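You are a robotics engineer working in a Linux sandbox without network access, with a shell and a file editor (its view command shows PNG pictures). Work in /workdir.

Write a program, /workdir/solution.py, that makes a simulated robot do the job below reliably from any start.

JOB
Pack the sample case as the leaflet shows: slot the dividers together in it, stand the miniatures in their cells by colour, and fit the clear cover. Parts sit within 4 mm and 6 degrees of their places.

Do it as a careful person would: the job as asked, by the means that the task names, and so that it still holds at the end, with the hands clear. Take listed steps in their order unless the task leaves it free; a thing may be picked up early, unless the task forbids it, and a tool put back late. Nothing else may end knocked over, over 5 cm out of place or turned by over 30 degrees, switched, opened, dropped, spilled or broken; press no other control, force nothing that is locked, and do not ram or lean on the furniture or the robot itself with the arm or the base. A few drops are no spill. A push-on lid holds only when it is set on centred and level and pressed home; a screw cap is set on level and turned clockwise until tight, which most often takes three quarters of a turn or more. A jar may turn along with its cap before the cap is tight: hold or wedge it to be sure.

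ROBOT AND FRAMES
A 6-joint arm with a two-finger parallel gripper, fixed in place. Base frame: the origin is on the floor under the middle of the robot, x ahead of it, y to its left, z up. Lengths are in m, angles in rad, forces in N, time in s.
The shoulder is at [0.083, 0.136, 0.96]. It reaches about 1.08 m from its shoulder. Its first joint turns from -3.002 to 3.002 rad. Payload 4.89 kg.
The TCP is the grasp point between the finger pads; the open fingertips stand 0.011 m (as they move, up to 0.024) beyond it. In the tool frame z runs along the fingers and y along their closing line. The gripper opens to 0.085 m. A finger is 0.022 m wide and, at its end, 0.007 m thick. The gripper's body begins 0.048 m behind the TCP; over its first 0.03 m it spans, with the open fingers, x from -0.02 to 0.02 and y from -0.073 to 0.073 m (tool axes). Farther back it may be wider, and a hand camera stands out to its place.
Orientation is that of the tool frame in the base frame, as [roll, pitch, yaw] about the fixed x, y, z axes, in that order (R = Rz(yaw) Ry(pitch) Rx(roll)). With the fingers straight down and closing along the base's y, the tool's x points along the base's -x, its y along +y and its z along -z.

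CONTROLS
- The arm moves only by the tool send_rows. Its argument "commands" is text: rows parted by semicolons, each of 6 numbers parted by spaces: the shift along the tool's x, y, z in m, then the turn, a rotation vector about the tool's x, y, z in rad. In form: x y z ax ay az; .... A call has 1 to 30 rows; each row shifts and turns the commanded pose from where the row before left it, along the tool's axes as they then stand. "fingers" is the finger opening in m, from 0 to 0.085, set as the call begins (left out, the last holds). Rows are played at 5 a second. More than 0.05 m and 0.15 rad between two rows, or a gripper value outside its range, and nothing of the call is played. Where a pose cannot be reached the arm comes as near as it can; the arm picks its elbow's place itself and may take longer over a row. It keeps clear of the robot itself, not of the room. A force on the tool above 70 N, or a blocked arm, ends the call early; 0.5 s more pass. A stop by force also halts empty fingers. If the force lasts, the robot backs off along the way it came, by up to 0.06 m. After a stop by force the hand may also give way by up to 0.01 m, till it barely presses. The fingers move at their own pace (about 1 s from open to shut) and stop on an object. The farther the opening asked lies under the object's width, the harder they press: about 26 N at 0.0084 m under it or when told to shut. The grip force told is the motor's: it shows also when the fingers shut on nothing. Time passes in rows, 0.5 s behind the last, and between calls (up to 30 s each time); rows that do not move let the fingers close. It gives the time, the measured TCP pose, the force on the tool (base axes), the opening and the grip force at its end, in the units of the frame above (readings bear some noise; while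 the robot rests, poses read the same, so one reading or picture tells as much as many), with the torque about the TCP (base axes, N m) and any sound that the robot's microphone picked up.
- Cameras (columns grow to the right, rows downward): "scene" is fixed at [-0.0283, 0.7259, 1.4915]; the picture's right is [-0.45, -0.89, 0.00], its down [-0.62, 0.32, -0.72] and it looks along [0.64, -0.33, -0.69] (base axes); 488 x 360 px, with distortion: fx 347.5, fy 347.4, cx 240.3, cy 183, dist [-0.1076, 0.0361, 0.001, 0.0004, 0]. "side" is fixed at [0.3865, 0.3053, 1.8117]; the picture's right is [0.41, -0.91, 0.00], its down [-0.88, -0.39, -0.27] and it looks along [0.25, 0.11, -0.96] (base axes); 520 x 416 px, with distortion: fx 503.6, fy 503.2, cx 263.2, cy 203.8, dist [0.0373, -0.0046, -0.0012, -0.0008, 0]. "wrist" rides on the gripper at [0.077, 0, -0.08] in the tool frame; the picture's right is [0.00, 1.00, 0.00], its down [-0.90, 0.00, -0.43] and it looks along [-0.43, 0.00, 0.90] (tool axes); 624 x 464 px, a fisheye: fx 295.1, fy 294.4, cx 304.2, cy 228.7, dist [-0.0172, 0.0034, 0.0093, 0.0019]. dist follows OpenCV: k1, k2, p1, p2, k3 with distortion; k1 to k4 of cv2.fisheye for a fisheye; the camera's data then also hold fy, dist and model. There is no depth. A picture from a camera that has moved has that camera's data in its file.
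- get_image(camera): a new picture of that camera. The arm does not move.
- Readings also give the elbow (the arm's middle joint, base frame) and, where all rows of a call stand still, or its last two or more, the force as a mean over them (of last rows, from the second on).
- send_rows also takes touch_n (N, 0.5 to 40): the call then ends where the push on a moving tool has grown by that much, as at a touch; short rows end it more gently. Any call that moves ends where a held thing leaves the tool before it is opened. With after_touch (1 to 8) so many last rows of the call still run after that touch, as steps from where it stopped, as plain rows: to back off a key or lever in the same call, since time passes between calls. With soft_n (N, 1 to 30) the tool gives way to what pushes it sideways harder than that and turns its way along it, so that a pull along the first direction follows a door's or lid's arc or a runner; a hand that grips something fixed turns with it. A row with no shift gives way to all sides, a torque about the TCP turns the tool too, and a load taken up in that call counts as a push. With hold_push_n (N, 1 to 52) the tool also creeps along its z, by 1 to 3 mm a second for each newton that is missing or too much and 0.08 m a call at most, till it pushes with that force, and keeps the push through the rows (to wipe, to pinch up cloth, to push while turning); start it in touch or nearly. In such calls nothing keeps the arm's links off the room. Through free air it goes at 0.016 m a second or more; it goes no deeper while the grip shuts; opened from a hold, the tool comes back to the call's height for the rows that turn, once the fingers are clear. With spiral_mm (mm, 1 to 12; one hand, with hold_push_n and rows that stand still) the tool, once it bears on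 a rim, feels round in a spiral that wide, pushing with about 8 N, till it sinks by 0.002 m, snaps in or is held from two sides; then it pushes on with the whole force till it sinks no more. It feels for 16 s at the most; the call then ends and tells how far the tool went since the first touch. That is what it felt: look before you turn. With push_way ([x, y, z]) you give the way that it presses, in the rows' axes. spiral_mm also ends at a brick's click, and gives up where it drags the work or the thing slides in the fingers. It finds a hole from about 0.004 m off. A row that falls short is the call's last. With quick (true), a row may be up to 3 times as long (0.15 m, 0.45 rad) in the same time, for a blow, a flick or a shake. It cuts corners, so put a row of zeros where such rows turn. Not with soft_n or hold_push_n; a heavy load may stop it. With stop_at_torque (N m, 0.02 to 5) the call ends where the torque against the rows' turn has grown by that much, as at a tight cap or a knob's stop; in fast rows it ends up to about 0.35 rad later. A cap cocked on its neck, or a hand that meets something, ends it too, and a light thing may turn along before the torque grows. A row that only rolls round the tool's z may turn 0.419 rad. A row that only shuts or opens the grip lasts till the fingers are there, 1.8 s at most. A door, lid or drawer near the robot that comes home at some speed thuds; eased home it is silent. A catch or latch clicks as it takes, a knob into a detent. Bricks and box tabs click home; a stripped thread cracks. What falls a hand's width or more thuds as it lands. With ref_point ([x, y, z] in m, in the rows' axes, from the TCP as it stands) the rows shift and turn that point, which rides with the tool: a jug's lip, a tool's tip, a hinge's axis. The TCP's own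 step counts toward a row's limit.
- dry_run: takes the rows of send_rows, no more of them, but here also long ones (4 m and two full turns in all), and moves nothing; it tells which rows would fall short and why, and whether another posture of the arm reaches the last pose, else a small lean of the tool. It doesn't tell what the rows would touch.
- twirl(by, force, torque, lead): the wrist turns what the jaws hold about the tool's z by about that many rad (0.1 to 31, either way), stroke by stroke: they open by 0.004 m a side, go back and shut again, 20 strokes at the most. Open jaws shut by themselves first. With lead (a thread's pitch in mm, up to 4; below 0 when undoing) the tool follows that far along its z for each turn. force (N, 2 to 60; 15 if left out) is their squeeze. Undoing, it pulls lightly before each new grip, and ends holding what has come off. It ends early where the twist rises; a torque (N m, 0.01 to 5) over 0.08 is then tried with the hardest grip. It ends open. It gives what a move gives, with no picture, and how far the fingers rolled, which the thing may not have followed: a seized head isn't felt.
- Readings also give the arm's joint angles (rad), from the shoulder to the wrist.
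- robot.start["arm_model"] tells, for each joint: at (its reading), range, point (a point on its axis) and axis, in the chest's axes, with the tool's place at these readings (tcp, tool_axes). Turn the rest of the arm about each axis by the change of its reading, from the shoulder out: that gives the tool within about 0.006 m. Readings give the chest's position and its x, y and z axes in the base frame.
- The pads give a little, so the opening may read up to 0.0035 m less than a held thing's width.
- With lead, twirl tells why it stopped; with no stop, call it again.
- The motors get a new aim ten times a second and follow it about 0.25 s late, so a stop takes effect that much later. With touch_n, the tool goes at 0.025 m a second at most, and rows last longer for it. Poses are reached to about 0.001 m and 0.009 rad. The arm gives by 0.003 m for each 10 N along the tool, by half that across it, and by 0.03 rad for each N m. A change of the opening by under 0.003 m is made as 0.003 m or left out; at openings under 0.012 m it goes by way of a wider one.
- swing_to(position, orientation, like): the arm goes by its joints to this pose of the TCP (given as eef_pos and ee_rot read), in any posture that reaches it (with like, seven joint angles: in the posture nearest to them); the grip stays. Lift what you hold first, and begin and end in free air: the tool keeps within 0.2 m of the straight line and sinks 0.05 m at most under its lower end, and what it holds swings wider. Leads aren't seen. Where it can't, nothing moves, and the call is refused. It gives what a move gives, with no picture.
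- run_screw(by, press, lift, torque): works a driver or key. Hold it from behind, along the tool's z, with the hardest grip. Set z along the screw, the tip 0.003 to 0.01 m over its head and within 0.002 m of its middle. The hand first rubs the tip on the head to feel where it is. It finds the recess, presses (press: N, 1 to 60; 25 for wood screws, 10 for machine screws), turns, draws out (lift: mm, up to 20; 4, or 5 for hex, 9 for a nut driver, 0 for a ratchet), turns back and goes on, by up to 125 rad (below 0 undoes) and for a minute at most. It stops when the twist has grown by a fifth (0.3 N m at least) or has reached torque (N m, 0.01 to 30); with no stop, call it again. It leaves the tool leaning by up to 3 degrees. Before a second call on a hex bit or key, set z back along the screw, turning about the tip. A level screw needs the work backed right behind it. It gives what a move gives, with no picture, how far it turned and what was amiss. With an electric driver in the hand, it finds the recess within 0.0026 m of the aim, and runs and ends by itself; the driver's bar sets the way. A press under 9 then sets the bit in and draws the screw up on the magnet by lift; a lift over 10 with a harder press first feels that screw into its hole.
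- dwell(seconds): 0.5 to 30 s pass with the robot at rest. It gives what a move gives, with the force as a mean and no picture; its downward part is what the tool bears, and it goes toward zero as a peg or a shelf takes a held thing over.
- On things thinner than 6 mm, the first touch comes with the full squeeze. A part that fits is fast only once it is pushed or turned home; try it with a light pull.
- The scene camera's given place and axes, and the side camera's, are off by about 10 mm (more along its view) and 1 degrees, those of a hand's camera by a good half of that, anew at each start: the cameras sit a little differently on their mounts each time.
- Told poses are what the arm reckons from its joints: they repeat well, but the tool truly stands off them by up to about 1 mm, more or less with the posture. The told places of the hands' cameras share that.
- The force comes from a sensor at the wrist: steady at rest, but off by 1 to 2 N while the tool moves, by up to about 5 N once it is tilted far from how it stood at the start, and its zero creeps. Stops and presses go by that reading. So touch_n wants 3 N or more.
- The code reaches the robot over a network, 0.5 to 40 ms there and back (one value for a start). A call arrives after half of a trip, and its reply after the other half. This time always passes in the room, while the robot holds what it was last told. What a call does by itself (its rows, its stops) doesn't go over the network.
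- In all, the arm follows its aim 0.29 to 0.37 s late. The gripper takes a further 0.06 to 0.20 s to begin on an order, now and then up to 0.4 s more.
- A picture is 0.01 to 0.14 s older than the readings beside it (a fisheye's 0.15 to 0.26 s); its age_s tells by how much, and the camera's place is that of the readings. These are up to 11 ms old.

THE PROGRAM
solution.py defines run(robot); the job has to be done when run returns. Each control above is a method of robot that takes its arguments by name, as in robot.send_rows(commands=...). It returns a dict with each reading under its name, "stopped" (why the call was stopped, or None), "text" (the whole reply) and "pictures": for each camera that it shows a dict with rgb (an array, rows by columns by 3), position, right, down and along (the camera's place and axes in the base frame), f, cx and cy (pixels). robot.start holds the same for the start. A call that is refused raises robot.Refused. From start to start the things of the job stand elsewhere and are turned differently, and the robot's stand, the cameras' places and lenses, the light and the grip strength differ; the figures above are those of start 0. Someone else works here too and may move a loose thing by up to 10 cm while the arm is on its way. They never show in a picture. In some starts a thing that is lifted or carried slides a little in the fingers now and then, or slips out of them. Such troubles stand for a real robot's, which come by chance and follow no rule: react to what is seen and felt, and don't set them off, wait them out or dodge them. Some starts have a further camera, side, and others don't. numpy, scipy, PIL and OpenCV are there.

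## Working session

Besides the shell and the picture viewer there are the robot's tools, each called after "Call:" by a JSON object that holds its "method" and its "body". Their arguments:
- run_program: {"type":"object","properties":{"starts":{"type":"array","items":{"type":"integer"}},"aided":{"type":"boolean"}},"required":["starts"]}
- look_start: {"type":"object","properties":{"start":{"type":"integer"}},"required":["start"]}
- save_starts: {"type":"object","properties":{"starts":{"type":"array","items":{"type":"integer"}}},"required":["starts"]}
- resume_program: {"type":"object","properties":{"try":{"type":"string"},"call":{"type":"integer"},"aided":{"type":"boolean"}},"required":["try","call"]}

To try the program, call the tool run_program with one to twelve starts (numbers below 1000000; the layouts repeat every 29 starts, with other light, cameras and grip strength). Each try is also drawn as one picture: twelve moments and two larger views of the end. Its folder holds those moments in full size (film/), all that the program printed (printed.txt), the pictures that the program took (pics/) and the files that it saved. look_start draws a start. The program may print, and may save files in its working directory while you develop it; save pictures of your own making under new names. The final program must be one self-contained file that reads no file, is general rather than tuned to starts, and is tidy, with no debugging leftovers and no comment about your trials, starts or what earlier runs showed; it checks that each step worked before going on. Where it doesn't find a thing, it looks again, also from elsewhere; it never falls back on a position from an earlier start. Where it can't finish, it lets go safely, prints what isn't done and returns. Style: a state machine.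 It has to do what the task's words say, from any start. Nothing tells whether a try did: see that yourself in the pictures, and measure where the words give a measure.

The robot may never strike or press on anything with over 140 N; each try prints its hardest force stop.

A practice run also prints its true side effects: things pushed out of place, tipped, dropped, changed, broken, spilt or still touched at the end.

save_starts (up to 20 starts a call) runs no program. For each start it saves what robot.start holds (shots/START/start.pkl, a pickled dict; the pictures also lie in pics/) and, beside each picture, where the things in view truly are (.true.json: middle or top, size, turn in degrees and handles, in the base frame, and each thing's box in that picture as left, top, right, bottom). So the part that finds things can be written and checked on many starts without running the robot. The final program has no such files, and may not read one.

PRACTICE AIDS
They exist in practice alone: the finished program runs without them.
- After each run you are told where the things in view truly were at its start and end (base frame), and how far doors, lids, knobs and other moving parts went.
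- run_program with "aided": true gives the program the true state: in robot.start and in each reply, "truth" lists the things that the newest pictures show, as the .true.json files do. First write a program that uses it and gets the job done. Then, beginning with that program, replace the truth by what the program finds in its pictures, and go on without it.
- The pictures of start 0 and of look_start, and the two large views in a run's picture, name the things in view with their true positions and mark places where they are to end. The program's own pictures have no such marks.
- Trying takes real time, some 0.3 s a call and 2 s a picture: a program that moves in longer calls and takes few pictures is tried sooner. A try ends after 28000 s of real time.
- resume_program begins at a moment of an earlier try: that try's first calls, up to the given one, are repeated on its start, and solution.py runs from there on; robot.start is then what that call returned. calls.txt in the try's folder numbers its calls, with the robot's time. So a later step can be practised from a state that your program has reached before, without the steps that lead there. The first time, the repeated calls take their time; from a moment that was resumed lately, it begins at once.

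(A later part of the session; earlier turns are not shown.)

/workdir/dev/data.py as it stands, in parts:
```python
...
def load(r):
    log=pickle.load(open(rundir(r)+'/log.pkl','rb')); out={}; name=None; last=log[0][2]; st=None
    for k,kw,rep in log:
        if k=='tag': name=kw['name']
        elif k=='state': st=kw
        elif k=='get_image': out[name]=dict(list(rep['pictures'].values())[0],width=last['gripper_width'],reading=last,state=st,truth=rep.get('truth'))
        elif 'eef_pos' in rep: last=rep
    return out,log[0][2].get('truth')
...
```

Call:
{"method": "run_program", "body": {"starts": [102,103,104,105,106,107,108,109,110,111]}}

```text
start 102: the program ran to its end; ended at 707 s after 397 calls; force stops 0; side effects: none; picture: runs/040_start102/film.png
truly, at the start (base frame, m): sample case middle [0.648, 0.486, 0.767], turned -44.0 degrees; long divider middle [0.905, 0.41, 0.768], turned -45.0 degrees; long divider middle [0.926, 0.431, 0.768], turned -45.0 degrees; short divider middle [0.841, 0.346, 0.768], turned -45.0 degrees; short divider middle [0.863, 0.368, 0.768], turned -45.0 degrees; short divider middle [0.884, 0.389, 0.768], turned -45.0 degrees; red miniature middle [0.447, 0.859, 0.789], turned 71.0 degrees; red miniature middle [0.352, 0.738, 0.789], turned 44.0 degrees; red miniature middle [0.493, 0.568, 0.789], turned 93.0 degrees; blue miniature middle [0.22, 0.723, 0.789], turned -120.0 degrees; blue miniature middle [0.316, 0.662, 0.789], turned 180.0 degrees; blue miniature middle [0.53, 0.781, 0.789], turned -31.0 degrees; green miniature middle [0.264, 0.793, 0.789], turned -147.0 degrees; green miniature middle [0.632, 0.691, 0.789], turned 95.0 degrees; green miniature middle [0.535, 0.705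, 0.789], turned -130.0 degrees; white miniature middle [0.479, 0.952, 0.789], turned 132.0 degrees
truly, at the end (base frame, m): sample case middle [0.648, 0.487, 0.767], turned -44.0 degrees; long divider middle [0.633, 0.47, 0.77], turned -44.0 degrees; long divider middle [0.663, 0.502, 0.77], turned -44.0 degrees; short divider middle [0.648, 0.487, 0.77], turned 47.0 degrees; short divider middle [0.616, 0.517, 0.77], turned 46.0 degrees; short divider middle [0.679, 0.456, 0.77], turned 47.0 degrees; red miniature middle [0.63, 0.563, 0.797], turned 37.0 degrees; red miniature middle [0.601, 0.533, 0.797], turned 7.0 degrees; red miniature middle [0.57, 0.501, 0.797], turned 72.0 degrees; blue miniature middle [0.663, 0.533, 0.797], turned -166.0 degrees; blue miniature middle [0.632, 0.503, 0.797], turned 142.0 degrees; blue miniature middle [0.602, 0.47, 0.797], turned -59.0 degrees; green miniature middle [0.694, 0.503, 0.797], turned 169.0 degrees; green miniature middle [0.634, 0.44, 0.797], turned 76.0 degrees; green miniature middle [0.663, 0.471, 0.797], turned -155.0 degrees; white miniature middle [0.726, 0.474, 0.797], turned 97.0 degrees
The case is packed and covered.

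start 103: the program ran to its end; ended at 733 s after 402 calls; force stops 0; side effects: none; picture: runs/040_start103/film.png
truly, at the start (base frame, m): sample case middle [0.572, 0.513, 0.767], turned 8.0 degrees; long divider middle [0.905, 0.41, 0.768], turned -45.0 degrees; long divider middle [0.931, 0.428, 0.768], turned -45.0 degrees; short divider middle [0.841, 0.347, 0.768], turned -45.0 degrees; short divider middle [0.863, 0.368, 0.768], turned -45.0 degrees; short divider middle [0.884, 0.389, 0.768], turned -45.0 degrees; red miniature middle [0.466, 0.779, 0.789], turned -148.0 degrees; red miniature middle [0.296, 0.818, 0.789], turned 125.0 degrees; red miniature middle [0.476, 0.677, 0.789], turned -52.0 degrees; blue miniature middle [0.317, 0.699, 0.789], turned -150.0 degrees; blue miniature middle [0.31, 0.566, 0.789], turned 150.0 degrees; blue miniature middle [0.627, 0.822, 0.789], turned 5.0 degrees; green miniature middle [0.354, 0.773, 0.789], turned 104.0 degrees; green miniature middle [0.598, 0.747, 0.789], turned -26.0 degrees; green miniature middle [0.447, 0.625, 0.789], turned -53.0 degrees; white miniature middle [0.476, 0.862, 0.789], turned -161.0 degrees
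truly, at the end (base frame, m): sample case middle [0.572, 0.513, 0.767], turned 8.0 degrees; long divider middle [0.575, 0.491, 0.77], turned 8.0 degrees; long divider middle [0.568, 0.535, 0.77], turned 8.0 degrees; short divider middle [0.572, 0.513, 0.77], turned 98.0 degrees; short divider middle [0.528, 0.507, 0.77], turned 98.0 degrees; short divider middle [0.615, 0.519, 0.77], turned 98.0 degrees; red miniature middle [0.506, 0.504, 0.797], turned -172.0 degrees; red miniature middle [0.501, 0.549, 0.797], turned 90.0 degrees; red miniature middle [0.513, 0.461, 0.797], turned -73.0 degrees; blue miniature middle [0.55, 0.51, 0.797], turned 179.0 degrees; blue miniature middle [0.557, 0.467, 0.797], turned 122.0 degrees; blue miniature middle [0.544, 0.554, 0.797], turned -9.0 degrees; green miniature middle [0.589, 0.561, 0.797], turned 72.0 degrees; green miniature middle [0.594, 0.517, 0.797], turned -41.0 degrees; green miniature middle [0.6, 0.474, 0.797], turned -88.0 degrees; white miniature middle [0.63, 0.566, 0.797], turned 172.0 degrees
The case is packed and covered.

start 104: the program ran to its end; ended at 656 s after 374 calls; force stops 0; side effects: none; picture: runs/040_start104/film.png
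truly, at the start (base frame, m): sample case middle [0.666, 0.573, 0.767], turned -131.0 degrees; long divider middle [0.87, 0.446, 0.768], turned -45.0 degrees; long divider middle [0.891, 0.467, 0.768], turned -45.0 degrees; short divider middle [0.806, 0.382, 0.768], turned -45.0 degrees; short divider middle [0.827, 0.403, 0.768], turned -45.0 degrees; short divider middle [0.848, 0.425, 0.768], turned -45.0 degrees; red miniature middle [0.427, 0.752, 0.789], turned -93.0 degrees; red miniature middle [0.298, 0.86, 0.789], turned -46.0 degrees; red miniature middle [0.496, 0.715, 0.789], turned -58.0 degrees; blue miniature middle [0.2, 0.753, 0.789], turned -124.0 degrees; blue miniature middle [0.294, 0.633, 0.789], turned -66.0 degrees; blue miniature middle [0.517, 0.869, 0.789], turned -56.0 degrees; green miniature middle [0.303, 0.776, 0.789], turned -36.0 degrees; green miniature middle [0.529, 0.615, 0.789], turned -95.0 degrees; green miniature middle [0.46, 0.456, 0.789], turned -2.0 degrees; white miniature middle [0.474, 0.92, 0.789], turned 38.0 degrees
truly, at the end (base frame, m): sample case middle [0.667, 0.572, 0.767], turned -130.0 degrees; long divider middle [0.651, 0.587, 0.77], turned 49.0 degrees; long divider middle [0.684, 0.558, 0.77], turned 50.0 degrees; short divider middle [0.638, 0.539, 0.77], turned -41.0 degrees; short divider middle [0.667, 0.572, 0.77], turned -40.0 degrees; short divider middle [0.696, 0.606, 0.77], turned -40.0 degrees; red miniature middle [0.709, 0.622, 0.797], turned -123.0 degrees; red miniature middle [0.743, 0.594, 0.797], turned -85.0 degrees; red miniature middle [0.677, 0.65, 0.797], turned -82.0 degrees; blue miniature middle [0.715, 0.561, 0.797], turned -169.0 degrees; blue miniature middle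 [0.681, 0.59, 0.797], turned -101.0 degrees; blue miniature middle [0.649, 0.617, 0.797], turned -84.0 degrees; green miniature middle [0.688, 0.528, 0.797], turned -73.0 degrees; green miniature middle [0.621, 0.585, 0.797], turned -113.0 degrees; green miniature middle [0.654, 0.557, 0.797], turned -16.0 degrees; white miniature middle [0.658, 0.494, 0.797], turned -8.0 degrees
The case is packed and covered.

start 105: the program ran to its end; ended at 784 s after 442 calls; force stops 0; side effects: none; picture: runs/040_start105/film.png
truly, at the start (base frame, m): sample case middle [0.632, 0.48, 0.767], turned -122.0 degrees; long divider middle [0.851, 0.394, 0.768], turned -45.0 degrees; long divider middle [0.889, 0.397, 0.768], turned -45.0 degrees; short divider middle [0.806, 0.311, 0.768], turned -45.0 degrees; short divider middle [0.827, 0.332, 0.768], turned -45.0 degrees; short divider middle [0.849, 0.354, 0.768], turned -45.0 degrees; red miniature middle [0.413, 0.665, 0.789], turned -16.0 degrees; red miniature middle [0.256, 0.683, 0.789], turned 165.0 degrees; red miniature middle [0.55, 0.61, 0.789], turned -37.0 degrees; blue miniature middle [0.218, 0.619, 0.789], turned 16.0 degrees; blue miniature middle [0.305, 0.555, 0.789], turned -86.0 degrees; blue miniature middle [0.534, 0.787, 0.789], turned -19.0 degrees; green miniature middle [0.347, 0.714, 0.789], turned -39.0 degrees; green miniature middle [0.506, 0.723, 0.789], turned 13.0 degrees; green miniature middle [0.449, 0.557, 0.789], turned 147.0 degrees; white miniature middle [0.42, 0.831, 0.789], turned -23.0 degrees
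truly, at the end (base frame, m): sample case middle [0.634, 0.48, 0.767], turned -122.0 degrees; long divider middle [0.616, 0.492, 0.77], turned 58.0 degrees; long divider middle [0.653, 0.469, 0.77], turned 58.0 degrees; short divider middle [0.634, 0.48, 0.77], turned -32.0 degrees; short divider middle [0.611, 0.443, 0.77], turned -33.0 degrees; short divider middle [0.658, 0.517, 0.77], turned -32.0 degrees; red miniature middle [0.671, 0.537, 0.797], turned -50.0 degrees; red miniature middle [0.707, 0.513, 0.797], turned 124.0 degrees; red miniature middle [0.633, 0.56, 0.797], turned -60.0 degrees; blue miniature middle [0.684, 0.476, 0.797], turned -32.0 degrees; blue miniature middle [0.647, 0.499, 0.797], turned -96.0 degrees; blue miniature middle [0.608, 0.523, 0.797], turned -51.0 degrees; green miniature middle [0.661, 0.438, 0.797], turned -79.0 degrees; green miniature middle [0.623, 0.463, 0.797], turned -11.0 degrees; green miniature middle [0.587, 0.486, 0.797], turned 121.0 degrees; white miniature middle [0.636, 0.401, 0.797], turned -56.0 degrees
The case is packed and covered.

start 106: the program ran to its end; ended at 657 s after 374 calls; force stops 0; side effects: none; picture: runs/040_start106/film.png
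truly, at the start (base frame, m): sample case middle [0.514, 0.395, 0.767], turned -165.0 degrees; long divider middle [0.799, 0.304, 0.768], turned -45.0 degrees; long divider middle [0.82, 0.326, 0.768], turned -45.0 degrees; short divider middle [0.735, 0.241, 0.768], turned -45.0 degrees; short divider middle [0.757, 0.262, 0.768], turned -45.0 degrees; short divider middle [0.778, 0.283, 0.768], turned -45.0 degrees; red miniature middle [0.294, 0.687, 0.789], turned 38.0 degrees; red miniature middle [0.142, 0.678, 0.789], turned -176.0 degrees; red miniature middle [0.488, 0.652, 0.789], turned -44.0 degrees; blue miniature middle [0.176, 0.626, 0.789], turned -41.0 degrees; blue miniature middle [0.192, 0.528, 0.789], turned 105.0 degrees; blue miniature middle [0.396, 0.674, 0.789], turned -36.0 degrees; green miniature middle [0.229, 0.757, 0.789], turned 103.0 degrees; green miniature middle [0.404, 0.503, 0.789], turned -113.0 degrees; green miniature middle [0.326, 0.566, 0.789], turned -67.0 degrees; white miniature middle [0.432, 0.739, 0.789], turned -179.0 degrees
truly, at the end (base frame, m): sample case middle [0.514, 0.396, 0.767], turned -164.0 degrees; long divider middle [0.52, 0.375, 0.77], turned 15.0 degrees; long divider middle [0.508, 0.417, 0.77], turned 16.0 degrees; short divider middle [0.514, 0.396, 0.77], turned 106.0 degrees; short divider middle [0.472, 0.385, 0.77], turned 106.0 degrees; short divider middle [0.556, 0.408, 0.77], turned 105.0 degrees; red miniature middle [0.451, 0.379, 0.797], turned -2.0 degrees; red miniature middle [0.44, 0.421, 0.797], turned 132.0 degrees; red miniature middle [0.462, 0.337, 0.797], turned -71.0 degrees; blue miniature middle [0.481, 0.434, 0.797], turned -89.0 degrees; blue miniature middle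 [0.494, 0.39, 0.797], turned 60.0 degrees; blue miniature middle [0.506, 0.35, 0.797], turned -69.0 degrees; green miniature middle [0.525, 0.446, 0.797], turned 62.0 degrees; green miniature middle [0.547, 0.361, 0.797], turned -138.0 degrees; green miniature middle [0.536, 0.403, 0.797], turned -101.0 degrees; white miniature middle [0.578, 0.414, 0.797], turned 148.0 degrees
The case is packed and covered.

start 107: the program ran to its end; ended at 709 s after 409 calls; force stops 0; side effects: none; picture: runs/040_start107/film.png
truly, at the start (base frame, m): sample case middle [0.623, 0.483, 0.767], turned -53.0 degrees; long divider middle [0.905, 0.41, 0.768], turned -45.0 degrees; long divider middle [0.926, 0.432, 0.768], turned -45.0 degrees; short divider middle [0.841, 0.347, 0.768], turned -45.0 degrees; short divider middle [0.863, 0.368, 0.768], turned -45.0 degrees; short divider middle [0.884, 0.389, 0.768], turned -45.0 degrees; red miniature middle [0.412, 0.78, 0.789], turned 24.0 degrees; red miniature middle [0.283, 0.808, 0.789], turned -37.0 degrees; red miniature middle [0.478, 0.719, 0.789], turned 11.0 degrees; blue miniature middle [0.326, 0.728, 0.789], turned 64.0 degrees; blue miniature middle [0.288, 0.656, 0.789], turned 0.0 degrees; blue miniature middle [0.54, 0.753, 0.789], turned 10.0 degrees; green miniature middle [0.36, 0.856, 0.789], turned -144.0 degrees; green miniature middle [0.68, 0.635, 0.789], turned -168.0 degrees; green miniature middle [0.505, 0.621, 0.789], turned -62.0 degrees; white miniature middle [0.531, 0.867, 0.789], turned -90.0 degrees
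truly, at the end (base frame, m): sample case middle [0.622, 0.484, 0.767], turned -52.0 degrees; long divider middle [0.604, 0.471, 0.77], turned 128.0 degrees; long divider middle [0.639, 0.498, 0.77], turned 128.0 degrees; short divider middle [0.621, 0.484, 0.77], turned 38.0 degrees; short divider middle [0.594, 0.518, 0.77], turned 38.0 degrees; short divider middle [0.649, 0.45, 0.77], turned 38.0 degrees; red miniature middle [0.581, 0.536, 0.797], turned -3.0 degrees; red miniature middle [0.616, 0.564, 0.797], turned -73.0 degrees; red miniature middle [0.547, 0.51, 0.797], turned -14.0 degrees; blue miniature middle [0.644, 0.528, 0.797], turned 32.0 degrees; blue miniature middle [0.609, 0.501, 0.797], turned -33.0 degrees; blue miniature middle [0.575, 0.475, 0.797], turned -9.0 degrees; green miniature middle [0.67, 0.495, 0.797], turned -176.0 degrees; green miniature middle [0.601, 0.439, 0.797], turned 169.0 degrees; green miniature middle [0.636, 0.467, 0.797], turned -94.0 degrees; white miniature middle [0.697, 0.46, 0.797], turned -128.0 degrees
The case is packed and covered.

start 108: the program ran to its end; ended at 669 s after 389 calls; force stops 0; side effects: none; picture: runs/040_start108/film.png
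truly, at the start (base frame, m): sample case middle [0.619, 0.293, 0.767], turned 143.0 degrees; long divider middle [0.94, 0.233, 0.768], turned -45.0 degrees; long divider middle [0.962, 0.255, 0.768], turned -45.0 degrees; short divider middle [0.877, 0.17, 0.768], turned -45.0 degrees; short divider middle [0.898, 0.191, 0.768], turned -45.0 degrees; short divider middle [0.919, 0.212, 0.768], turned -45.0 degrees; red miniature middle [0.504, 0.536, 0.789], turned -30.0 degrees; red miniature middle [0.375, 0.565, 0.789], turned -105.0 degrees; red miniature middle [0.652, 0.473, 0.789], turned 45.0 degrees; blue miniature middle [0.242, 0.565, 0.789], turned -123.0 degrees; blue miniature middle [0.289, 0.495, 0.789], turned 123.0 degrees; blue miniature middle [0.451, 0.619, 0.789], turned -69.0 degrees; green miniature middle [0.305, 0.611, 0.789], turned 80.0 degrees; green miniature middle [0.597, 0.521, 0.789], turned 143.0 degrees; green miniature middle [0.466, 0.408, 0.789], turned -47.0 degrees; white miniature middle [0.502, 0.712, 0.789], turned 148.0 degrees
truly, at the end (base frame, m): sample case middle [0.619, 0.294, 0.767], turned 144.0 degrees; long divider middle [0.632, 0.312, 0.77], turned -36.0 degrees; long divider middle [0.606, 0.276, 0.77], turned -36.0 degrees; short divider middle [0.619, 0.294, 0.77], turned 54.0 degrees; short divider middle [0.584, 0.32, 0.77], turned 54.0 degrees; short divider middle [0.655, 0.268, 0.77], turned 54.0 degrees; red miniature middle [0.567, 0.333, 0.797], turned -56.0 degrees; red miniature middle [0.593, 0.368, 0.797], turned -142.0 degrees; red miniature middle [0.54, 0.297, 0.797], turned 30.0 degrees; blue miniature middle [0.628, 0.344, 0.797], turned -171.0 degrees; blue miniature middle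 [0.577, 0.272, 0.797], turned 67.0 degrees; blue miniature middle [0.603, 0.308, 0.797], turned -103.0 degrees; green miniature middle [0.663, 0.318, 0.797], turned 21.0 degrees; green miniature middle [0.636, 0.281, 0.797], turned 107.0 degrees; green miniature middle [0.612, 0.246, 0.797], turned -83.0 degrees; white miniature middle [0.699, 0.291, 0.797], turned 99.0 degrees
The case is packed and covered.

start 109: the program ran to its end; ended at 836 s after 474 calls; force stops 0; side effects: none; picture: runs/040_start109/film.png
truly, at the start (base frame, m): sample case middle [0.577, 0.393, 0.767], turned -137.0 degrees; long divider middle [0.795, 0.309, 0.768], turned -45.0 degrees; long divider middle [0.82, 0.325, 0.768], turned -45.0 degrees; short divider middle [0.735, 0.24, 0.768], turned -45.0 degrees; short divider middle [0.757, 0.262, 0.768], turned -45.0 degrees; short divider middle [0.778, 0.283, 0.768], turned -45.0 degrees; red miniature middle [0.34, 0.639, 0.789], turned -49.0 degrees; red miniature middle [0.187, 0.681, 0.789], turned -131.0 degrees; red miniature middle [0.429, 0.525, 0.789], turned -48.0 degrees; blue miniature middle [0.217, 0.598, 0.789], turned 14.0 degrees; blue miniature middle [0.317, 0.438, 0.789], turned -21.0 degrees; blue miniature middle [0.364, 0.574, 0.789], turned 150.0 degrees; green miniature middle [0.381, 0.71, 0.789], turned -130.0 degrees; green miniature middle [0.496, 0.632, 0.789], turned -150.0 degrees; green miniature middle [0.412, 0.355, 0.789], turned 160.0 degrees; white miniature middle [0.421, 0.832, 0.789], turned -164.0 degrees
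truly, at the end (base frame, m): sample case middle [0.578, 0.392, 0.767], turned -137.0 degrees; long divider middle [0.563, 0.408, 0.77], turned 43.0 degrees; long divider middle [0.593, 0.376, 0.77], turned 43.0 degrees; short divider middle [0.546, 0.362, 0.77], turned -47.0 degrees; short divider middle [0.578, 0.392, 0.77], turned -47.0 degrees; short divider middle [0.61, 0.421, 0.77], turned -47.0 degrees; red miniature middle [0.626, 0.438, 0.797], turned -88.0 degrees; red miniature middle [0.658, 0.406, 0.797], turned 176.0 degrees; red miniature middle [0.597, 0.47, 0.797], turned -74.0 degrees; blue miniature middle [0.625, 0.375, 0.797], turned -33.0 degrees; blue miniature middle [0.595, 0.408, 0.797], turned -52.0 degrees; blue miniature middle [0.565, 0.44, 0.797], turned 116.0 degrees; green miniature middle [0.562, 0.377, 0.797], turned -165.0 degrees; green miniature middle [0.533, 0.411, 0.797], turned 179.0 degrees; green miniature middle [0.593, 0.345, 0.797], turned 151.0 degrees; white miniature middle [0.559, 0.314, 0.797], turned 154.0 degrees
The case is packed and covered.

start 110: the program ran to its end; ended at 762 s after 426 calls; force stops 0; side effects: none; picture: runs/040_start110/film.png
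truly, at the start (base frame, m): sample case middle [0.632, 0.396, 0.767], turned -38.0 degrees; long divider middle [0.87, 0.304, 0.768], turned -45.0 degrees; long divider middle [0.891, 0.325, 0.768], turned -45.0 degrees; short divider middle [0.806, 0.24, 0.768], turned -45.0 degrees; short divider middle [0.827, 0.262, 0.768], turned -45.0 degrees; short divider middle [0.849, 0.283, 0.768], turned -45.0 degrees; red miniature middle [0.439, 0.657, 0.789], turned 176.0 degrees; red miniature middle [0.245, 0.639, 0.789], turned 46.0 degrees; red miniature middle [0.521, 0.547, 0.789], turned -61.0 degrees; blue miniature middle [0.167, 0.639, 0.789], turned 45.0 degrees; blue miniature middle [0.242, 0.539, 0.789], turned 0.0 degrees; blue miniature middle [0.511, 0.706, 0.789], turned -49.0 degrees; green miniature middle [0.293, 0.695, 0.789], turned 60.0 degrees; green miniature middle [0.547, 0.619, 0.789], turned 39.0 degrees; green miniature middle [0.45, 0.428, 0.789], turned 97.0 degrees; white miniature middle [0.496, 0.83, 0.789], turned -45.0 degrees
truly, at the end (base frame, m): sample case middle [0.633, 0.396, 0.767], turned -37.0 degrees; long divider middle [0.62, 0.378, 0.77], turned -38.0 degrees; long divider middle [0.647, 0.413, 0.77], turned -37.0 degrees; short divider middle [0.633, 0.396, 0.77], turned 53.0 degrees; short divider middle [0.599, 0.423, 0.77], turned 52.0 degrees; short divider middle [0.668, 0.369, 0.77], turned 52.0 degrees; red miniature middle [0.582, 0.438, 0.797], turned 139.0 degrees; red miniature middle [0.607, 0.472, 0.797], turned 9.0 degrees; red miniature middle [0.555, 0.403, 0.797], turned -88.0 degrees; blue miniature middle [0.644, 0.446, 0.797], turned -13.0 degrees; blue miniature middle [0.617, 0.41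, 0.797], turned -49.0 degrees; blue miniature middle [0.589, 0.376, 0.797], turned -84.0 degrees; green miniature middle [0.678, 0.418, 0.797], turned 11.0 degrees; green miniature middle [0.653, 0.384, 0.797], turned 10.0 degrees; green miniature middle [0.626, 0.348, 0.797], turned 71.0 degrees; white miniature middle [0.713, 0.393, 0.797], turned -85.0 degrees
The case is packed and covered.

start 111: the program ran to its end; ended at 700 s after 397 calls; force stops 0; side effects: none; picture: runs/040_start111/film.png
truly, at the start (base frame, m): sample case middle [0.645, 0.463, 0.767], turned -118.0 degrees; long divider middle [0.87, 0.375, 0.768], turned -45.0 degrees; long divider middle [0.891, 0.396, 0.768], turned -45.0 degrees; short divider middle [0.806, 0.311, 0.768], turned -45.0 degrees; short divider middle [0.827, 0.332, 0.768], turned -45.0 degrees; short divider middle [0.849, 0.354, 0.768], turned -45.0 degrees; red miniature middle [0.459, 0.678, 0.789], turned -139.0 degrees; red miniature middle [0.284, 0.762, 0.789], turned -171.0 degrees; red miniature middle [0.486, 0.594, 0.789], turned 21.0 degrees; blue miniature middle [0.194, 0.652, 0.789], turned 115.0 degrees; blue miniature middle [0.393, 0.623, 0.789], turned -59.0 degrees; blue miniature middle [0.624, 0.752, 0.789], turned -130.0 degrees; green miniature middle [0.439, 0.741, 0.789], turned 144.0 degrees; green miniature middle [0.578, 0.657, 0.789], turned -10.0 degrees; green miniature middle [0.417, 0.49, 0.789], turned 84.0 degrees; white miniature middle [0.657, 0.846, 0.789], turned -63.0 degrees
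truly, at the end (base frame, m): sample case middle [0.648, 0.465, 0.767], turned -117.0 degrees; long divider middle [0.629, 0.476, 0.77], turned 63.0 degrees; long divider middle [0.668, 0.455, 0.77], turned 63.0 degrees; short divider middle [0.648, 0.465, 0.77], turned -27.0 degrees; short divider middle [0.669, 0.504, 0.77], turned -27.0 degrees; short divider middle [0.629, 0.426, 0.77], turned -28.0 degrees; red miniature middle [0.679, 0.524, 0.797], turned -166.0 degrees; red miniature middle [0.719, 0.504, 0.797], turned 148.0 degrees; red miniature middle [0.641, 0.544, 0.797], turned 0.0 degrees; blue miniature middle [0.698, 0.465, 0.797], turned 70.0 degrees; blue miniature middle [0.659, 0.487, 0.797], turned -88.0 degrees; blue miniature middle [0.62, 0.505, 0.797], turned -150.0 degrees; green miniature middle [0.678, 0.425, 0.797], turned 98.0 degrees; green miniature middle [0.639, 0.447, 0.797], turned -29.0 degrees; green miniature middle [0.6, 0.466, 0.797], turned 63.0 degrees; white miniature middle [0.659, 0.387, 0.797], turned -85.0 degrees
The case is packed and covered.
```

```bash
cd /workdir/dev; cat ends.py; python3 ends.py 040; ls /workdir/runs/040_start109; head -c 1500 /workdir/runs/040_start109/calls.txt
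```

```text
import sys,glob,cv2,numpy as np
ims=[]
for d in sorted(glob.glob('/workdir/runs/%s_start*'%sys.argv[1]),key=lambda d:int(d.split('start')[-1])):
    im=cv2.imread(sorted(glob.glob(d+'/film/*.png'))[-1]); h,w=im.shape[:2]
    c=cv2.resize(im[int(h*.12):int(h*.62),int(w*.32):int(w*.78)],(320,260),interpolation=cv2.INTER_CUBIC); cv2.putText(c,d.split('start')[-1],(4,18),0,.6,(0,255,255),2); ims.append(c)
while len(ims)%4: ims.append(ims[0]*0)
cv2.imwrite('/workdir/tmp/a.png',np.vstack([np.hstack(ims[k:k+4]) for k in range(0,len(ims),4)])); print(im.shape)
(400, 640, 3)
calls.txt
film
film.png
pics
printed.txt
solution.py
1 4.7 s send_rows
2 4.7 s get_image
3 7.4 s send_rows
4 7.4 s get_image
5 10.1 s send_rows
6 10.1 s get_image
7 12.8 s send_rows
8 12.8 s get_image
9 15.5 s send_rows
10 15.5 s get_image
11 18.2 s send_rows
12 18.2 s get_image
13 20.9 s send_rows
14 21.0 s get_image
15 25.4 s send_rows
16 25.4 s get_image
17 29.5 s send_rows
18 29.5 s get_image
19 32.0 s send_rows
20 32.0 s get_image
21 35.1 s send_rows
22 35.1 s get_image
23 39.6 s send_rows
24 39.6 s get_image
25 47.3 s send_rows
26 47.3 s get_image
27 51.2 s send_rows
28 51.2 s get_image
29 53.5 s send_rows
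30 53.6 s get_image
31 55.2 s send_rows
32 57.4 s send_rows
33 58.7 s send_rows
34 59.9 s send_rows
35 64.2 s send_rows
36 64.2 s get_image
37 65.7 s send_rows
38 68.2 s send_rows
39 70.7 s send_rows
40 71.5 s send_rows
41 73.8 s send_rows
42 73.8 s get_image
43 75.4 s send_rows
44 77.6 s send_rows
45 79.3 s send_rows
46 80.7 s send_rows
47 82.1 s send_rows
48 83.6 s send_rows
49 85.2 s send_rows
50 86.7 s send_rows
51 87.5 s send_rows
52 89.7 s send_rows
53 91.2 s send_rows
54 92.4 s send_rows
55 93.9 s send_rows
56 97.1 s send_rows
57 99.0 s send_rows
58 100.9 s send_rows
59 101.9 s send_rows
60 105.2 s send_rows
61 105.2 s get_image
62 106.8 s send_rows
63 109.3 s send_rows
64 110.5 s send_rows
65 111.7 s send_rows
66 116.2 s send_rows
67 116.2 s get_image
68 118.2 s send_rows
69 120.6 s send_rows
70 123.2 s send_rows
71 124.1 s send_rows
72 126.5 s send_rows
73 126.5 s get_image
74 128.2 s send_rows
75 130.4 s send_
```

View /workdir/tmp/a.png

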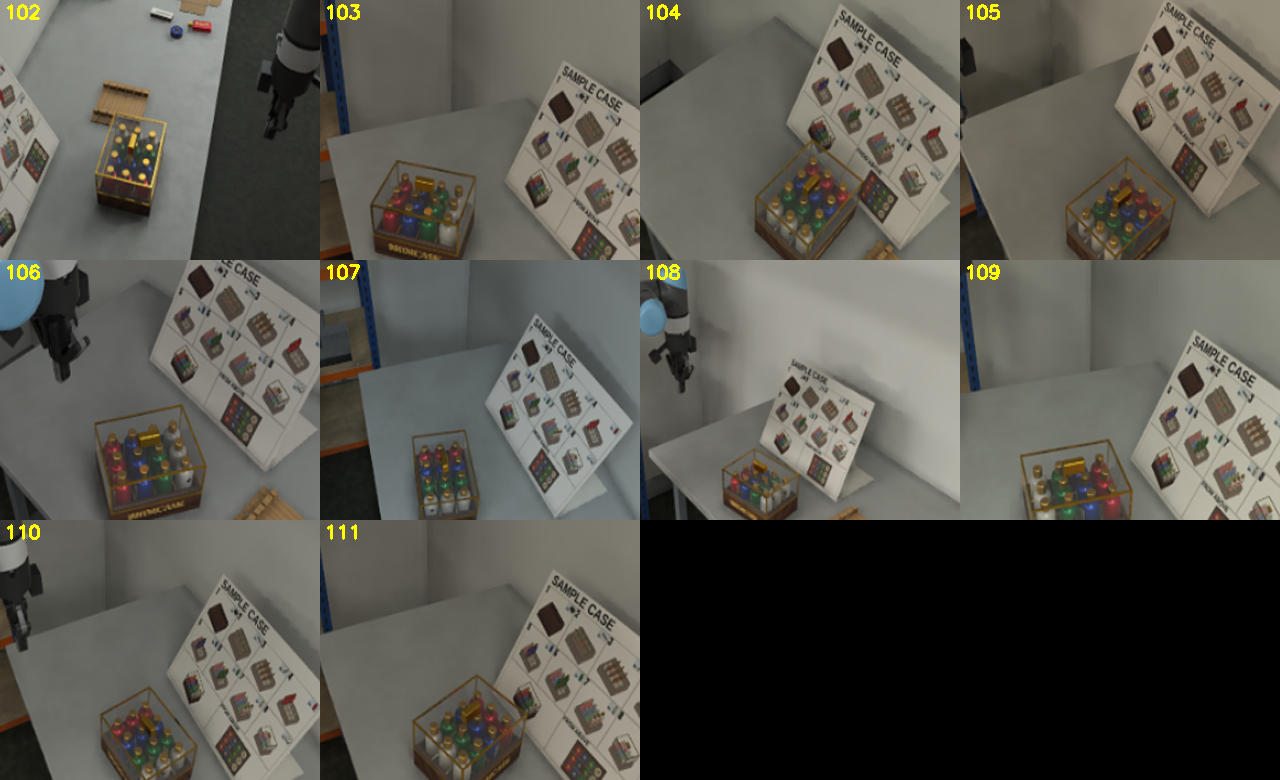

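```bash
cd /workdir/tmp; cat > meas.py <<'E'
import numpy as np, math
D={
102:((.648,.487,-44),[(.633,.47,-44),(.663,.502,-44)],[(.648,.487,47),(.616,.517,46),(.679,.456,47)],[(.63,.563),(.601,.533),(.57,.501),(.663,.533),(.632,.503),(.602,.47),(.694,.503),(.634,.44),(.663,.471),(.726,.474)]),
103:((.572,.513,8),[(.575,.491,8),(.568,.535,8)],[(.572,.513,98),(.528,.507,98),(.615,.519,98)],[(.506,.504),(.501,.549),(.513,.461),(.55,.51),(.557,.467),(.544,.554),(.589,.561),(.594,.517),(.6,.474),(.63,.566)]),
104:((.667,.572,-130),[(.651,.587,49),(.684,.558,50)],[(.638,.539,-41),(.667,.572,-40),(.696,.606,-40)],[(.709,.622),(.743,.594),(.677,.65),(.715,.561),(.681,.59),(.649,.617),(.688,.528),(.621,.585),(.654,.557),(.658,.494)]),
105:((.634,.48,-122),[(.616,.492,58),(.653,.469,58)],[(.634,.48,-32),(.611,.443,-33),(.658,.517,-32)],[(.671,.537),(.707,.513),(.633,.56),(.684,.476),(.647,.499),(.608,.523),(.661,.438),(.623,.463),(.587,.486),(.636,.401)]),
106:((.514,.396,-164),[(.52,.375,15),(.508,.417,16)],[(.514,.396,106),(.472,.385,106),(.556,.408,105)],[(.451,.379),(.44,.421),(.462,.337),(.481,.434),(.494,.39),(.506,.35),(.525,.446),(.547,.361),(.536,.403),(.578,.414)]),
107:((.622,.484,-52),[(.604,.471,128),(.639,.498,128)],[(.621,.484,38),(.594,.518,38),(.649,.45,38)],[(.581,.536),(.616,.564),(.547,.51),(.644,.528),(.609,.501),(.575,.475),(.67,.495),(.601,.439),(.636,.467),(.697,.46)]),
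108:((.619,.294,144),[(.632,.312,-36),(.606,.276,-36)],[(.619,.294,54),(.584,.32,54),(.655,.268,54)],[(.567,.333),(.593,.368),(.54,.297),(.628,.344),(.577,.272),(.603,.308),(.663,.318),(.636,.281),(.612,.246),(.699,.291)]),
109:((.578,.392,-137),[(.563,.408,43),(.593,.376,43)],[(.546,.362,-47),(.578,.392,-47),(.61,.421,-47)],[(.626,.438),(.658,.406),(.597,.47),(.625,.375),(.595,.408),(.565,.44),(.562,.377),(.533,.411),(.593,.345),(.559,.314)]),
110:((.633,.396,-37),[(.62,.378,-38),(.647,.413,-37)],[(.633,.396,53),(.599,.423,52),(.668,.369,52)],[(.582,.438),(.607,.472),(.555,.403),(.644,.446),(.617,.41),(.589,.376),(.678,.418),(.653,.384),(.626,.348),(.713,.393)]),
111:((.648,.465,-117),[(.629,.476,63),(.668,.455,63)],[(.648,.465,-27),(.669,.504,-27),(.629,.426,-28)],[(.679,.524),(.719,.504),(.641,.544),(.698,.465),(.659,.487),(.62,.505),(.678,.425),(.639,.447),(.6,.466),(.659,.387)]),
}
for s,(c,L,S,B) in D.items():
    a=math.radians(c[2]); R=np.array([[math.cos(a),-math.sin(a)],[math.sin(a),math.cos(a)]])
    f=lambda p:(np.array(p[:2])-c[:2])@R*1000
    dl=[min(np.hypot(*(f(p)-[0,y])) for y in(-22,22)) for p in L]+[min(np.hypot(*(f(p)-[x,0])) for x in(-44,0,44)) for p in S]
    da=[abs((p[2]-c[2]+45)%90-45) for p in L+S]
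    cells=[(x,y) for x in(-66,-22,22,66) for y in(-44,0,44)]
    db=[min((np.hypot(*(f(p)-q)),q) for q in cells) for p in B]
    print(s,'div %.1f mm %d deg'%(max(dl),max(da)),'mini %.1f'%max(d for d,_ in db),[q[0] for _,q in db], len({q for _,q in db}))
E
python3 meas.py; for s in 102 103 104 105 106 107 108 109 110 111; do d=/workdir/runs/040_start$s; echo $s $(grep -c get_image $d/calls.txt) $(cmp $d/solution.py /workdir/solution.py && echo same) ; grep -v -E "^[0-9]+ [0-9.]+ s (send_rows|get_image)$" $d/calls.txt | head -5; done; ls /workdir/runs/040_start109/pics | head -5; ls /workdir/runs/040_start109/film
```

```text
102 div 1.2 mm 1 deg mini 1.9 [-66, -66, -66, -22, -22, -22, 22, 22, 22, 66] 10
103 div 1.0 mm 0 deg mini 1.9 [-66, -66, -66, -22, -22, -22, 22, 22, 22, 66] 10
104 div 1.2 mm 1 deg mini 2.4 [-66, -66, -66, -22, -22, -22, 22, 22, 22, 66] 10
105 div 0.8 mm 1 deg mini 2.4 [-66, -66, -66, -22, -22, -22, 22, 22, 22, 66] 10
106 div 1.2 mm 1 deg mini 2.6 [66, 66, 66, 22, 22, 22, -22, -22, -22, -66] 10
107 div 1.1 mm 0 deg mini 1.4 [-66, -66, -66, -22, -22, -22, 22, 22, 22, 66] 10
108 div 0.6 mm 0 deg mini 2.1 [66, 66, 66, 22, 22, 22, -22, -22, -22, -66] 10
109 div 1.0 mm 0 deg mini 2.1 [-66, -66, -66, -22, -22, -22, 22, 22, 22, 66] 10
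110 div 1.3 mm 1 deg mini 2.9 [-66, -66, -66, -22, -22, -22, 22, 22, 22, 66] 10
111 div 1.2 mm 1 deg mini 2.6 [-66, -66, -66, -22, -22, -22, 22, 22, 22, 66] 10
102 77 same
103 79 same
104 68 same
105 92 same
106 68 same
107 71 same
108 76 same
109 115 same
110 95 same
111 70 same
000_scene.json
000_scene.png
000_side.json
000_side.png
000_wrist.json
00_0s.png
01_40s.png
02_64s.png
03_105s.png
04_150s.png
05_212s.png
06_264s.png
07_368s.png
08_512s.png
09_673s.png
10_748s.png
11_836s.png
```

View /workdir/runs/040_start109/film.png

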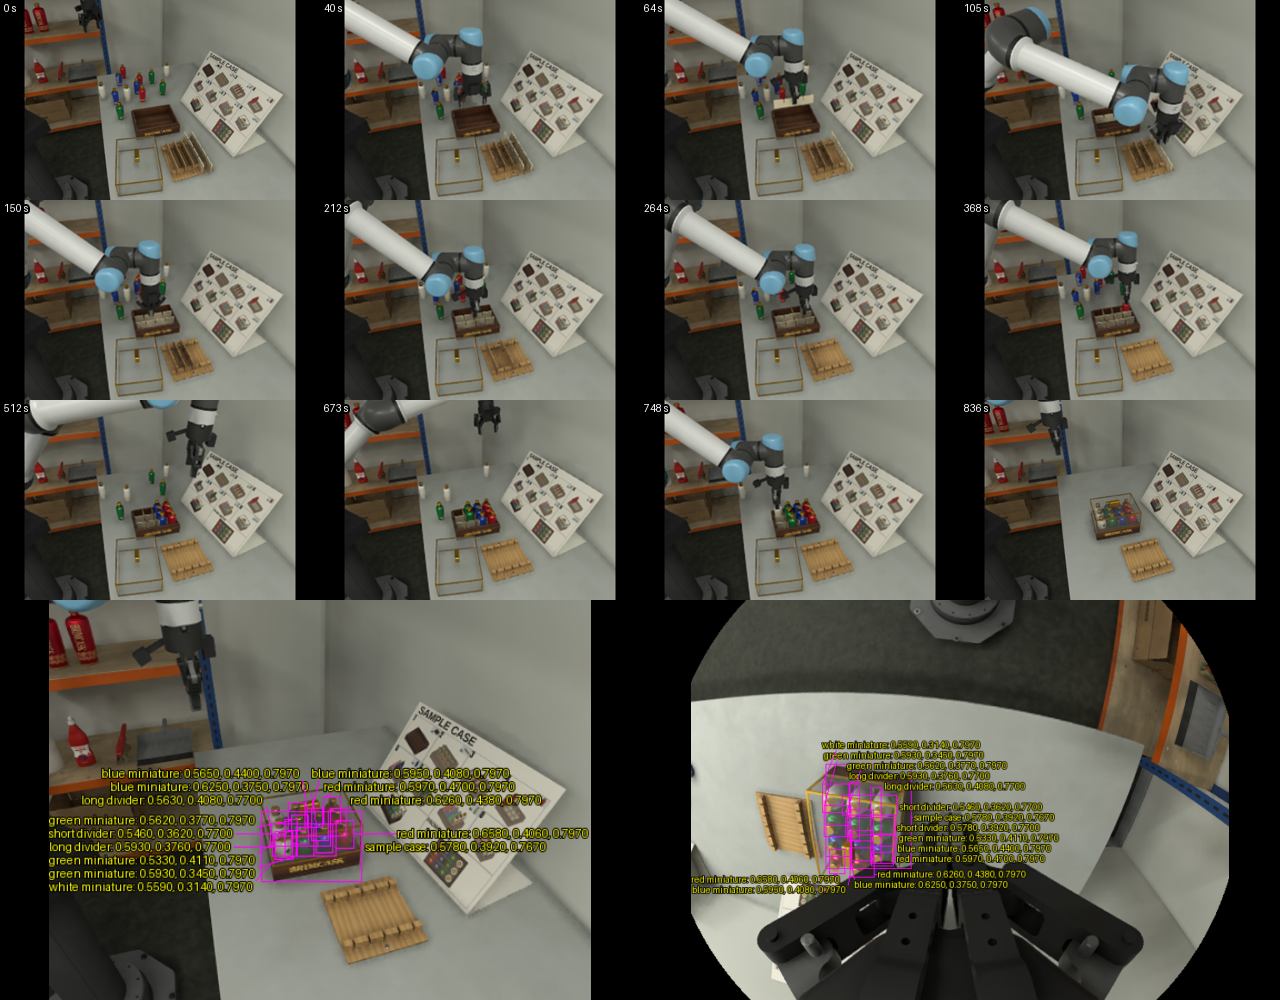

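```bash
cd /workdir/tmp; cat /workdir/runs/040_start109/pics/$(ls /workdir/runs/040_start109/pics | grep wrist.json | sed -n 20p); echo; cat > ev.py <<'E'
import glob,json,sys,os
for s in range(102,112):
    d='/workdir/runs/040_start%d'%s
    out=[]
    for f in sorted(glob.glob(d+'/pics/*_wrist.json')):
        j=json.load(open(f)); z=j['position'][2]-0.74
        out.append((os.path.basename(f)[:3],z))
    print(s,' '.join(n+('S' if z>0.41 else 'I' if z>0.285 and z<0.315 else '') for n,z in out))
E
python3 ev.py
```

```text
{"position": [0.5402, 0.329, 0.9541], "right": [-0.6745, 0.7382, -0.0046], "down": [0.6674, 0.6125, 0.4238], "along": [0.3156, 0.2827, -0.9058], "f": 295.1, "cx": 304.2, "cy": 228.7, "fy": 294.4, "dist": [-0.0172, 0.0034, 0.0093, 0.0019], "model": "fisheye", "age_s": 0.206}
102 000S 002S 005S 007S 010S 012S 015S 017S 020 022 025 027 030 033 035 039 048 056 080 087 094 119 127 134 155 162 169 193 200 207 227 234I 240 243 249I 256 258 264I 271 273 279I 286 288 294I 301 303 309I 316 318 324I 331 333 339I 346 348 354I 360 363 369I 375 377 384I 390 392S 394S 396S 398S 401S 403S 405S 407I 409I 411I 415 421 427 429 436I
103 000 002S 005S 007S 010S 012S 015S 017S 020 022 025 027 030 033 035 039 047 054 077 084 091 117 124 131 152 159 166 190 197 204 224 230I 237 239 245I 252 254 260I 267 269 275I 282 284 290I 297 299 307S 309S 311S 313S 315S 317S 319S 322I 324I 326I 328 334 341 343 349I 355 358 364I 370 372 379I 385 387 393I 400 402 408I 414 416 419 425 431 433 440I
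104 000 002S 005S 007S 010S 012S 015S 017S 020 022 025 027 030 033 035 038 046 053 077 084 092 114 121 128 150 157 164 189 195 202 223 229I 236 238 244I 251 253 260I 266 269 275 281 284 290I 296 299 305I 311 314 320I 326 328 335I 341 343 350I 356 358 365I 371 373 379I 386 388 394 401 403 405 411I
105 000 002S 005S 007S 010S 012S 015S 017S 020 022 025 027 030 033 035 038 046 053 079 086 094 110 133 140 147 169 176 183 204 211 217 238 244I 251 253 255 262I 268 270 278S 280S 282S 284S 286S 289S 291S 293I 295I 297I 300 306I 312 315 321I 327 329 337S 339S 341S 343S 345S 347S 350S 352I 354I 356I 358 365I 370 372 378I 385 387 389 395I 402 404 410I 416 418 425I 431 433 439I 446 448 454I 460 462 469I 475 477 483I
106 000S 002S 005S 007S 010S 012S 015S 017S 020 022 025 027 030 033 035 038 046 053 079 086 093 116 124 131 154 161 167 189 195 202 224 231I 237 239 246I 252 255 261I 268 270 276I 283 285 291I 298 300 306I 313 315 321I 328 330 336I 343 345 351I 357 360 366I 372 374 376 383I 389 391 398I 404 406 412I
107 000 002S 005S 007S 010S 012S 015S 017S 020 022 025 027 030 033 035 039 048 056 079 088 095 097 116 136 143 150 166 186 192 199 223 230 237 261 268I 274 277 283I 289 292 298I 304 307 313I 319 322 328I 334 336 339 345I 351 353 360I 366 368 375I 381 383 389I 396 398 404I 410 412 419I 425 427 434 440 442 448I
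108 000S 002S 005S 007S 010S 012S 015S 017S 020 022 025 027 030 033 035 038 045 053 077S 079S 081S 084S 086S 088S 091S 094 096 103 110 133 140 146 168 175 181 203 210 217 239 245I 252 254 260I 267 269 275I 282 284 290I 297 299 305I 312 314 320I 327 329 335I 342 344 350I 356 359 361 367I 373 375 382I 388 390 397I 403 405 411I 418 420 426I
109 000S 002S 005S 007S 010S 012S 015S 017S 020 022 025 027 030 033 035 038 046 053 077 084 092 114 117 124 131 157 164 171 193S 195S 197S 200S 202S 204S 206S 209 211 217 224 245 251I 258 260 266I 273 275 281I 288 290 297I 303 305 312I 318 320 322 329I 335 337 343S 346S 348S 350S 352S 354S 356S 358I 361I 363I 365 371I 378 380 386I 392 395S 397S 399S 401S 403S 405S 407S 409I 411I 414I 416S 418S 420S 422S 424S 426S 428S 430S 432S 434S 437S 439S 441S 443S 445I 447I 449I 451 458I 464 466 472I 479 481 487I 493 495 502I 508 510 516I
110 000 002S 005S 007S 010S 012S 015S 017S 020 022 025 027 030 033 035 038 045 053 079 086 093 116 123 130 152 159 166 187 194 201 222 228I 235 237 243I 250 252 259I 265 267 274I 280 283 289I 295 298 304I 310 313 319I 325 327 334I 340 342 344 351I 357 359 366I 372 374 381I 387 389S 391S 393S 395S 397S 399S 402S 404I 406I 408I 410S 412S 414S 417S 419S 421S 423S 425S 427S 429S 431S 433S 435S 437S 440I 442I 444I 446 452I 459 461 467I
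111 000 002S 005S 007S 010S 012S 015S 017S 020 022 025 027 030 033 035 038 046 053 079 086 094 108 130 137 144 174 180 187 208 215 221 245 252I 258 260 267I 273 276 282I 289 291 297I 304 306 312I 319 321 327I 334 336 342I 349 351 357I 363 365 368 374I 380 382 389I 395 397 403I 410 413 415I 421 428 430 436I
```

```bash
cd /workdir/tmp; cat > ev2.py <<'E'
import cv2,numpy as np,sys
rows=[(103,[299,313,324,328]),(105,[270,284,295,300]),(105,[329,343,354,358]),(109,[337,350,361,365])]
ims=[]
for s,ns in rows:
    r=[]
    for n in ns:
        im=cv2.imread('/workdir/runs/040_start%d/pics/%03d_wrist.png'%(s,n))[20:380,70:550]
        im=cv2.resize(im,(400,300),interpolation=cv2.INTER_AREA); cv2.putText(im,'%d #%d'%(s,n),(4,18),0,.6,(0,255,255),2); r.append(im)
    ims.append(np.hstack(r))
cv2.imwrite('a.png',np.vstack(ims))
rows=[(102,[390,398,409,415]),(110,[387,395,406,446]),(109,[392,401,411,451]),(108,[53,84,94,96]),(109,[171,200,209,211])]
ims=[]
for s,ns in rows:
    r=[]
    for n in ns:
        im=cv2.imread('/workdir/runs/040_start%d/pics/%03d_wrist.png'%(s,n))[20:380,70:550]
        im=cv2.resize(im,(400,300),interpolation=cv2.INTER_AREA); cv2.putText(im,'%d #%d'%(s,n),(4,18),0,.6,(0,255,255),2); r.append(im)
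    ims.append(np.hstack(r))
cv2.imwrite('b.png',np.vstack(ims))
E
python3 ev2.py
```

```text
(no output)
```

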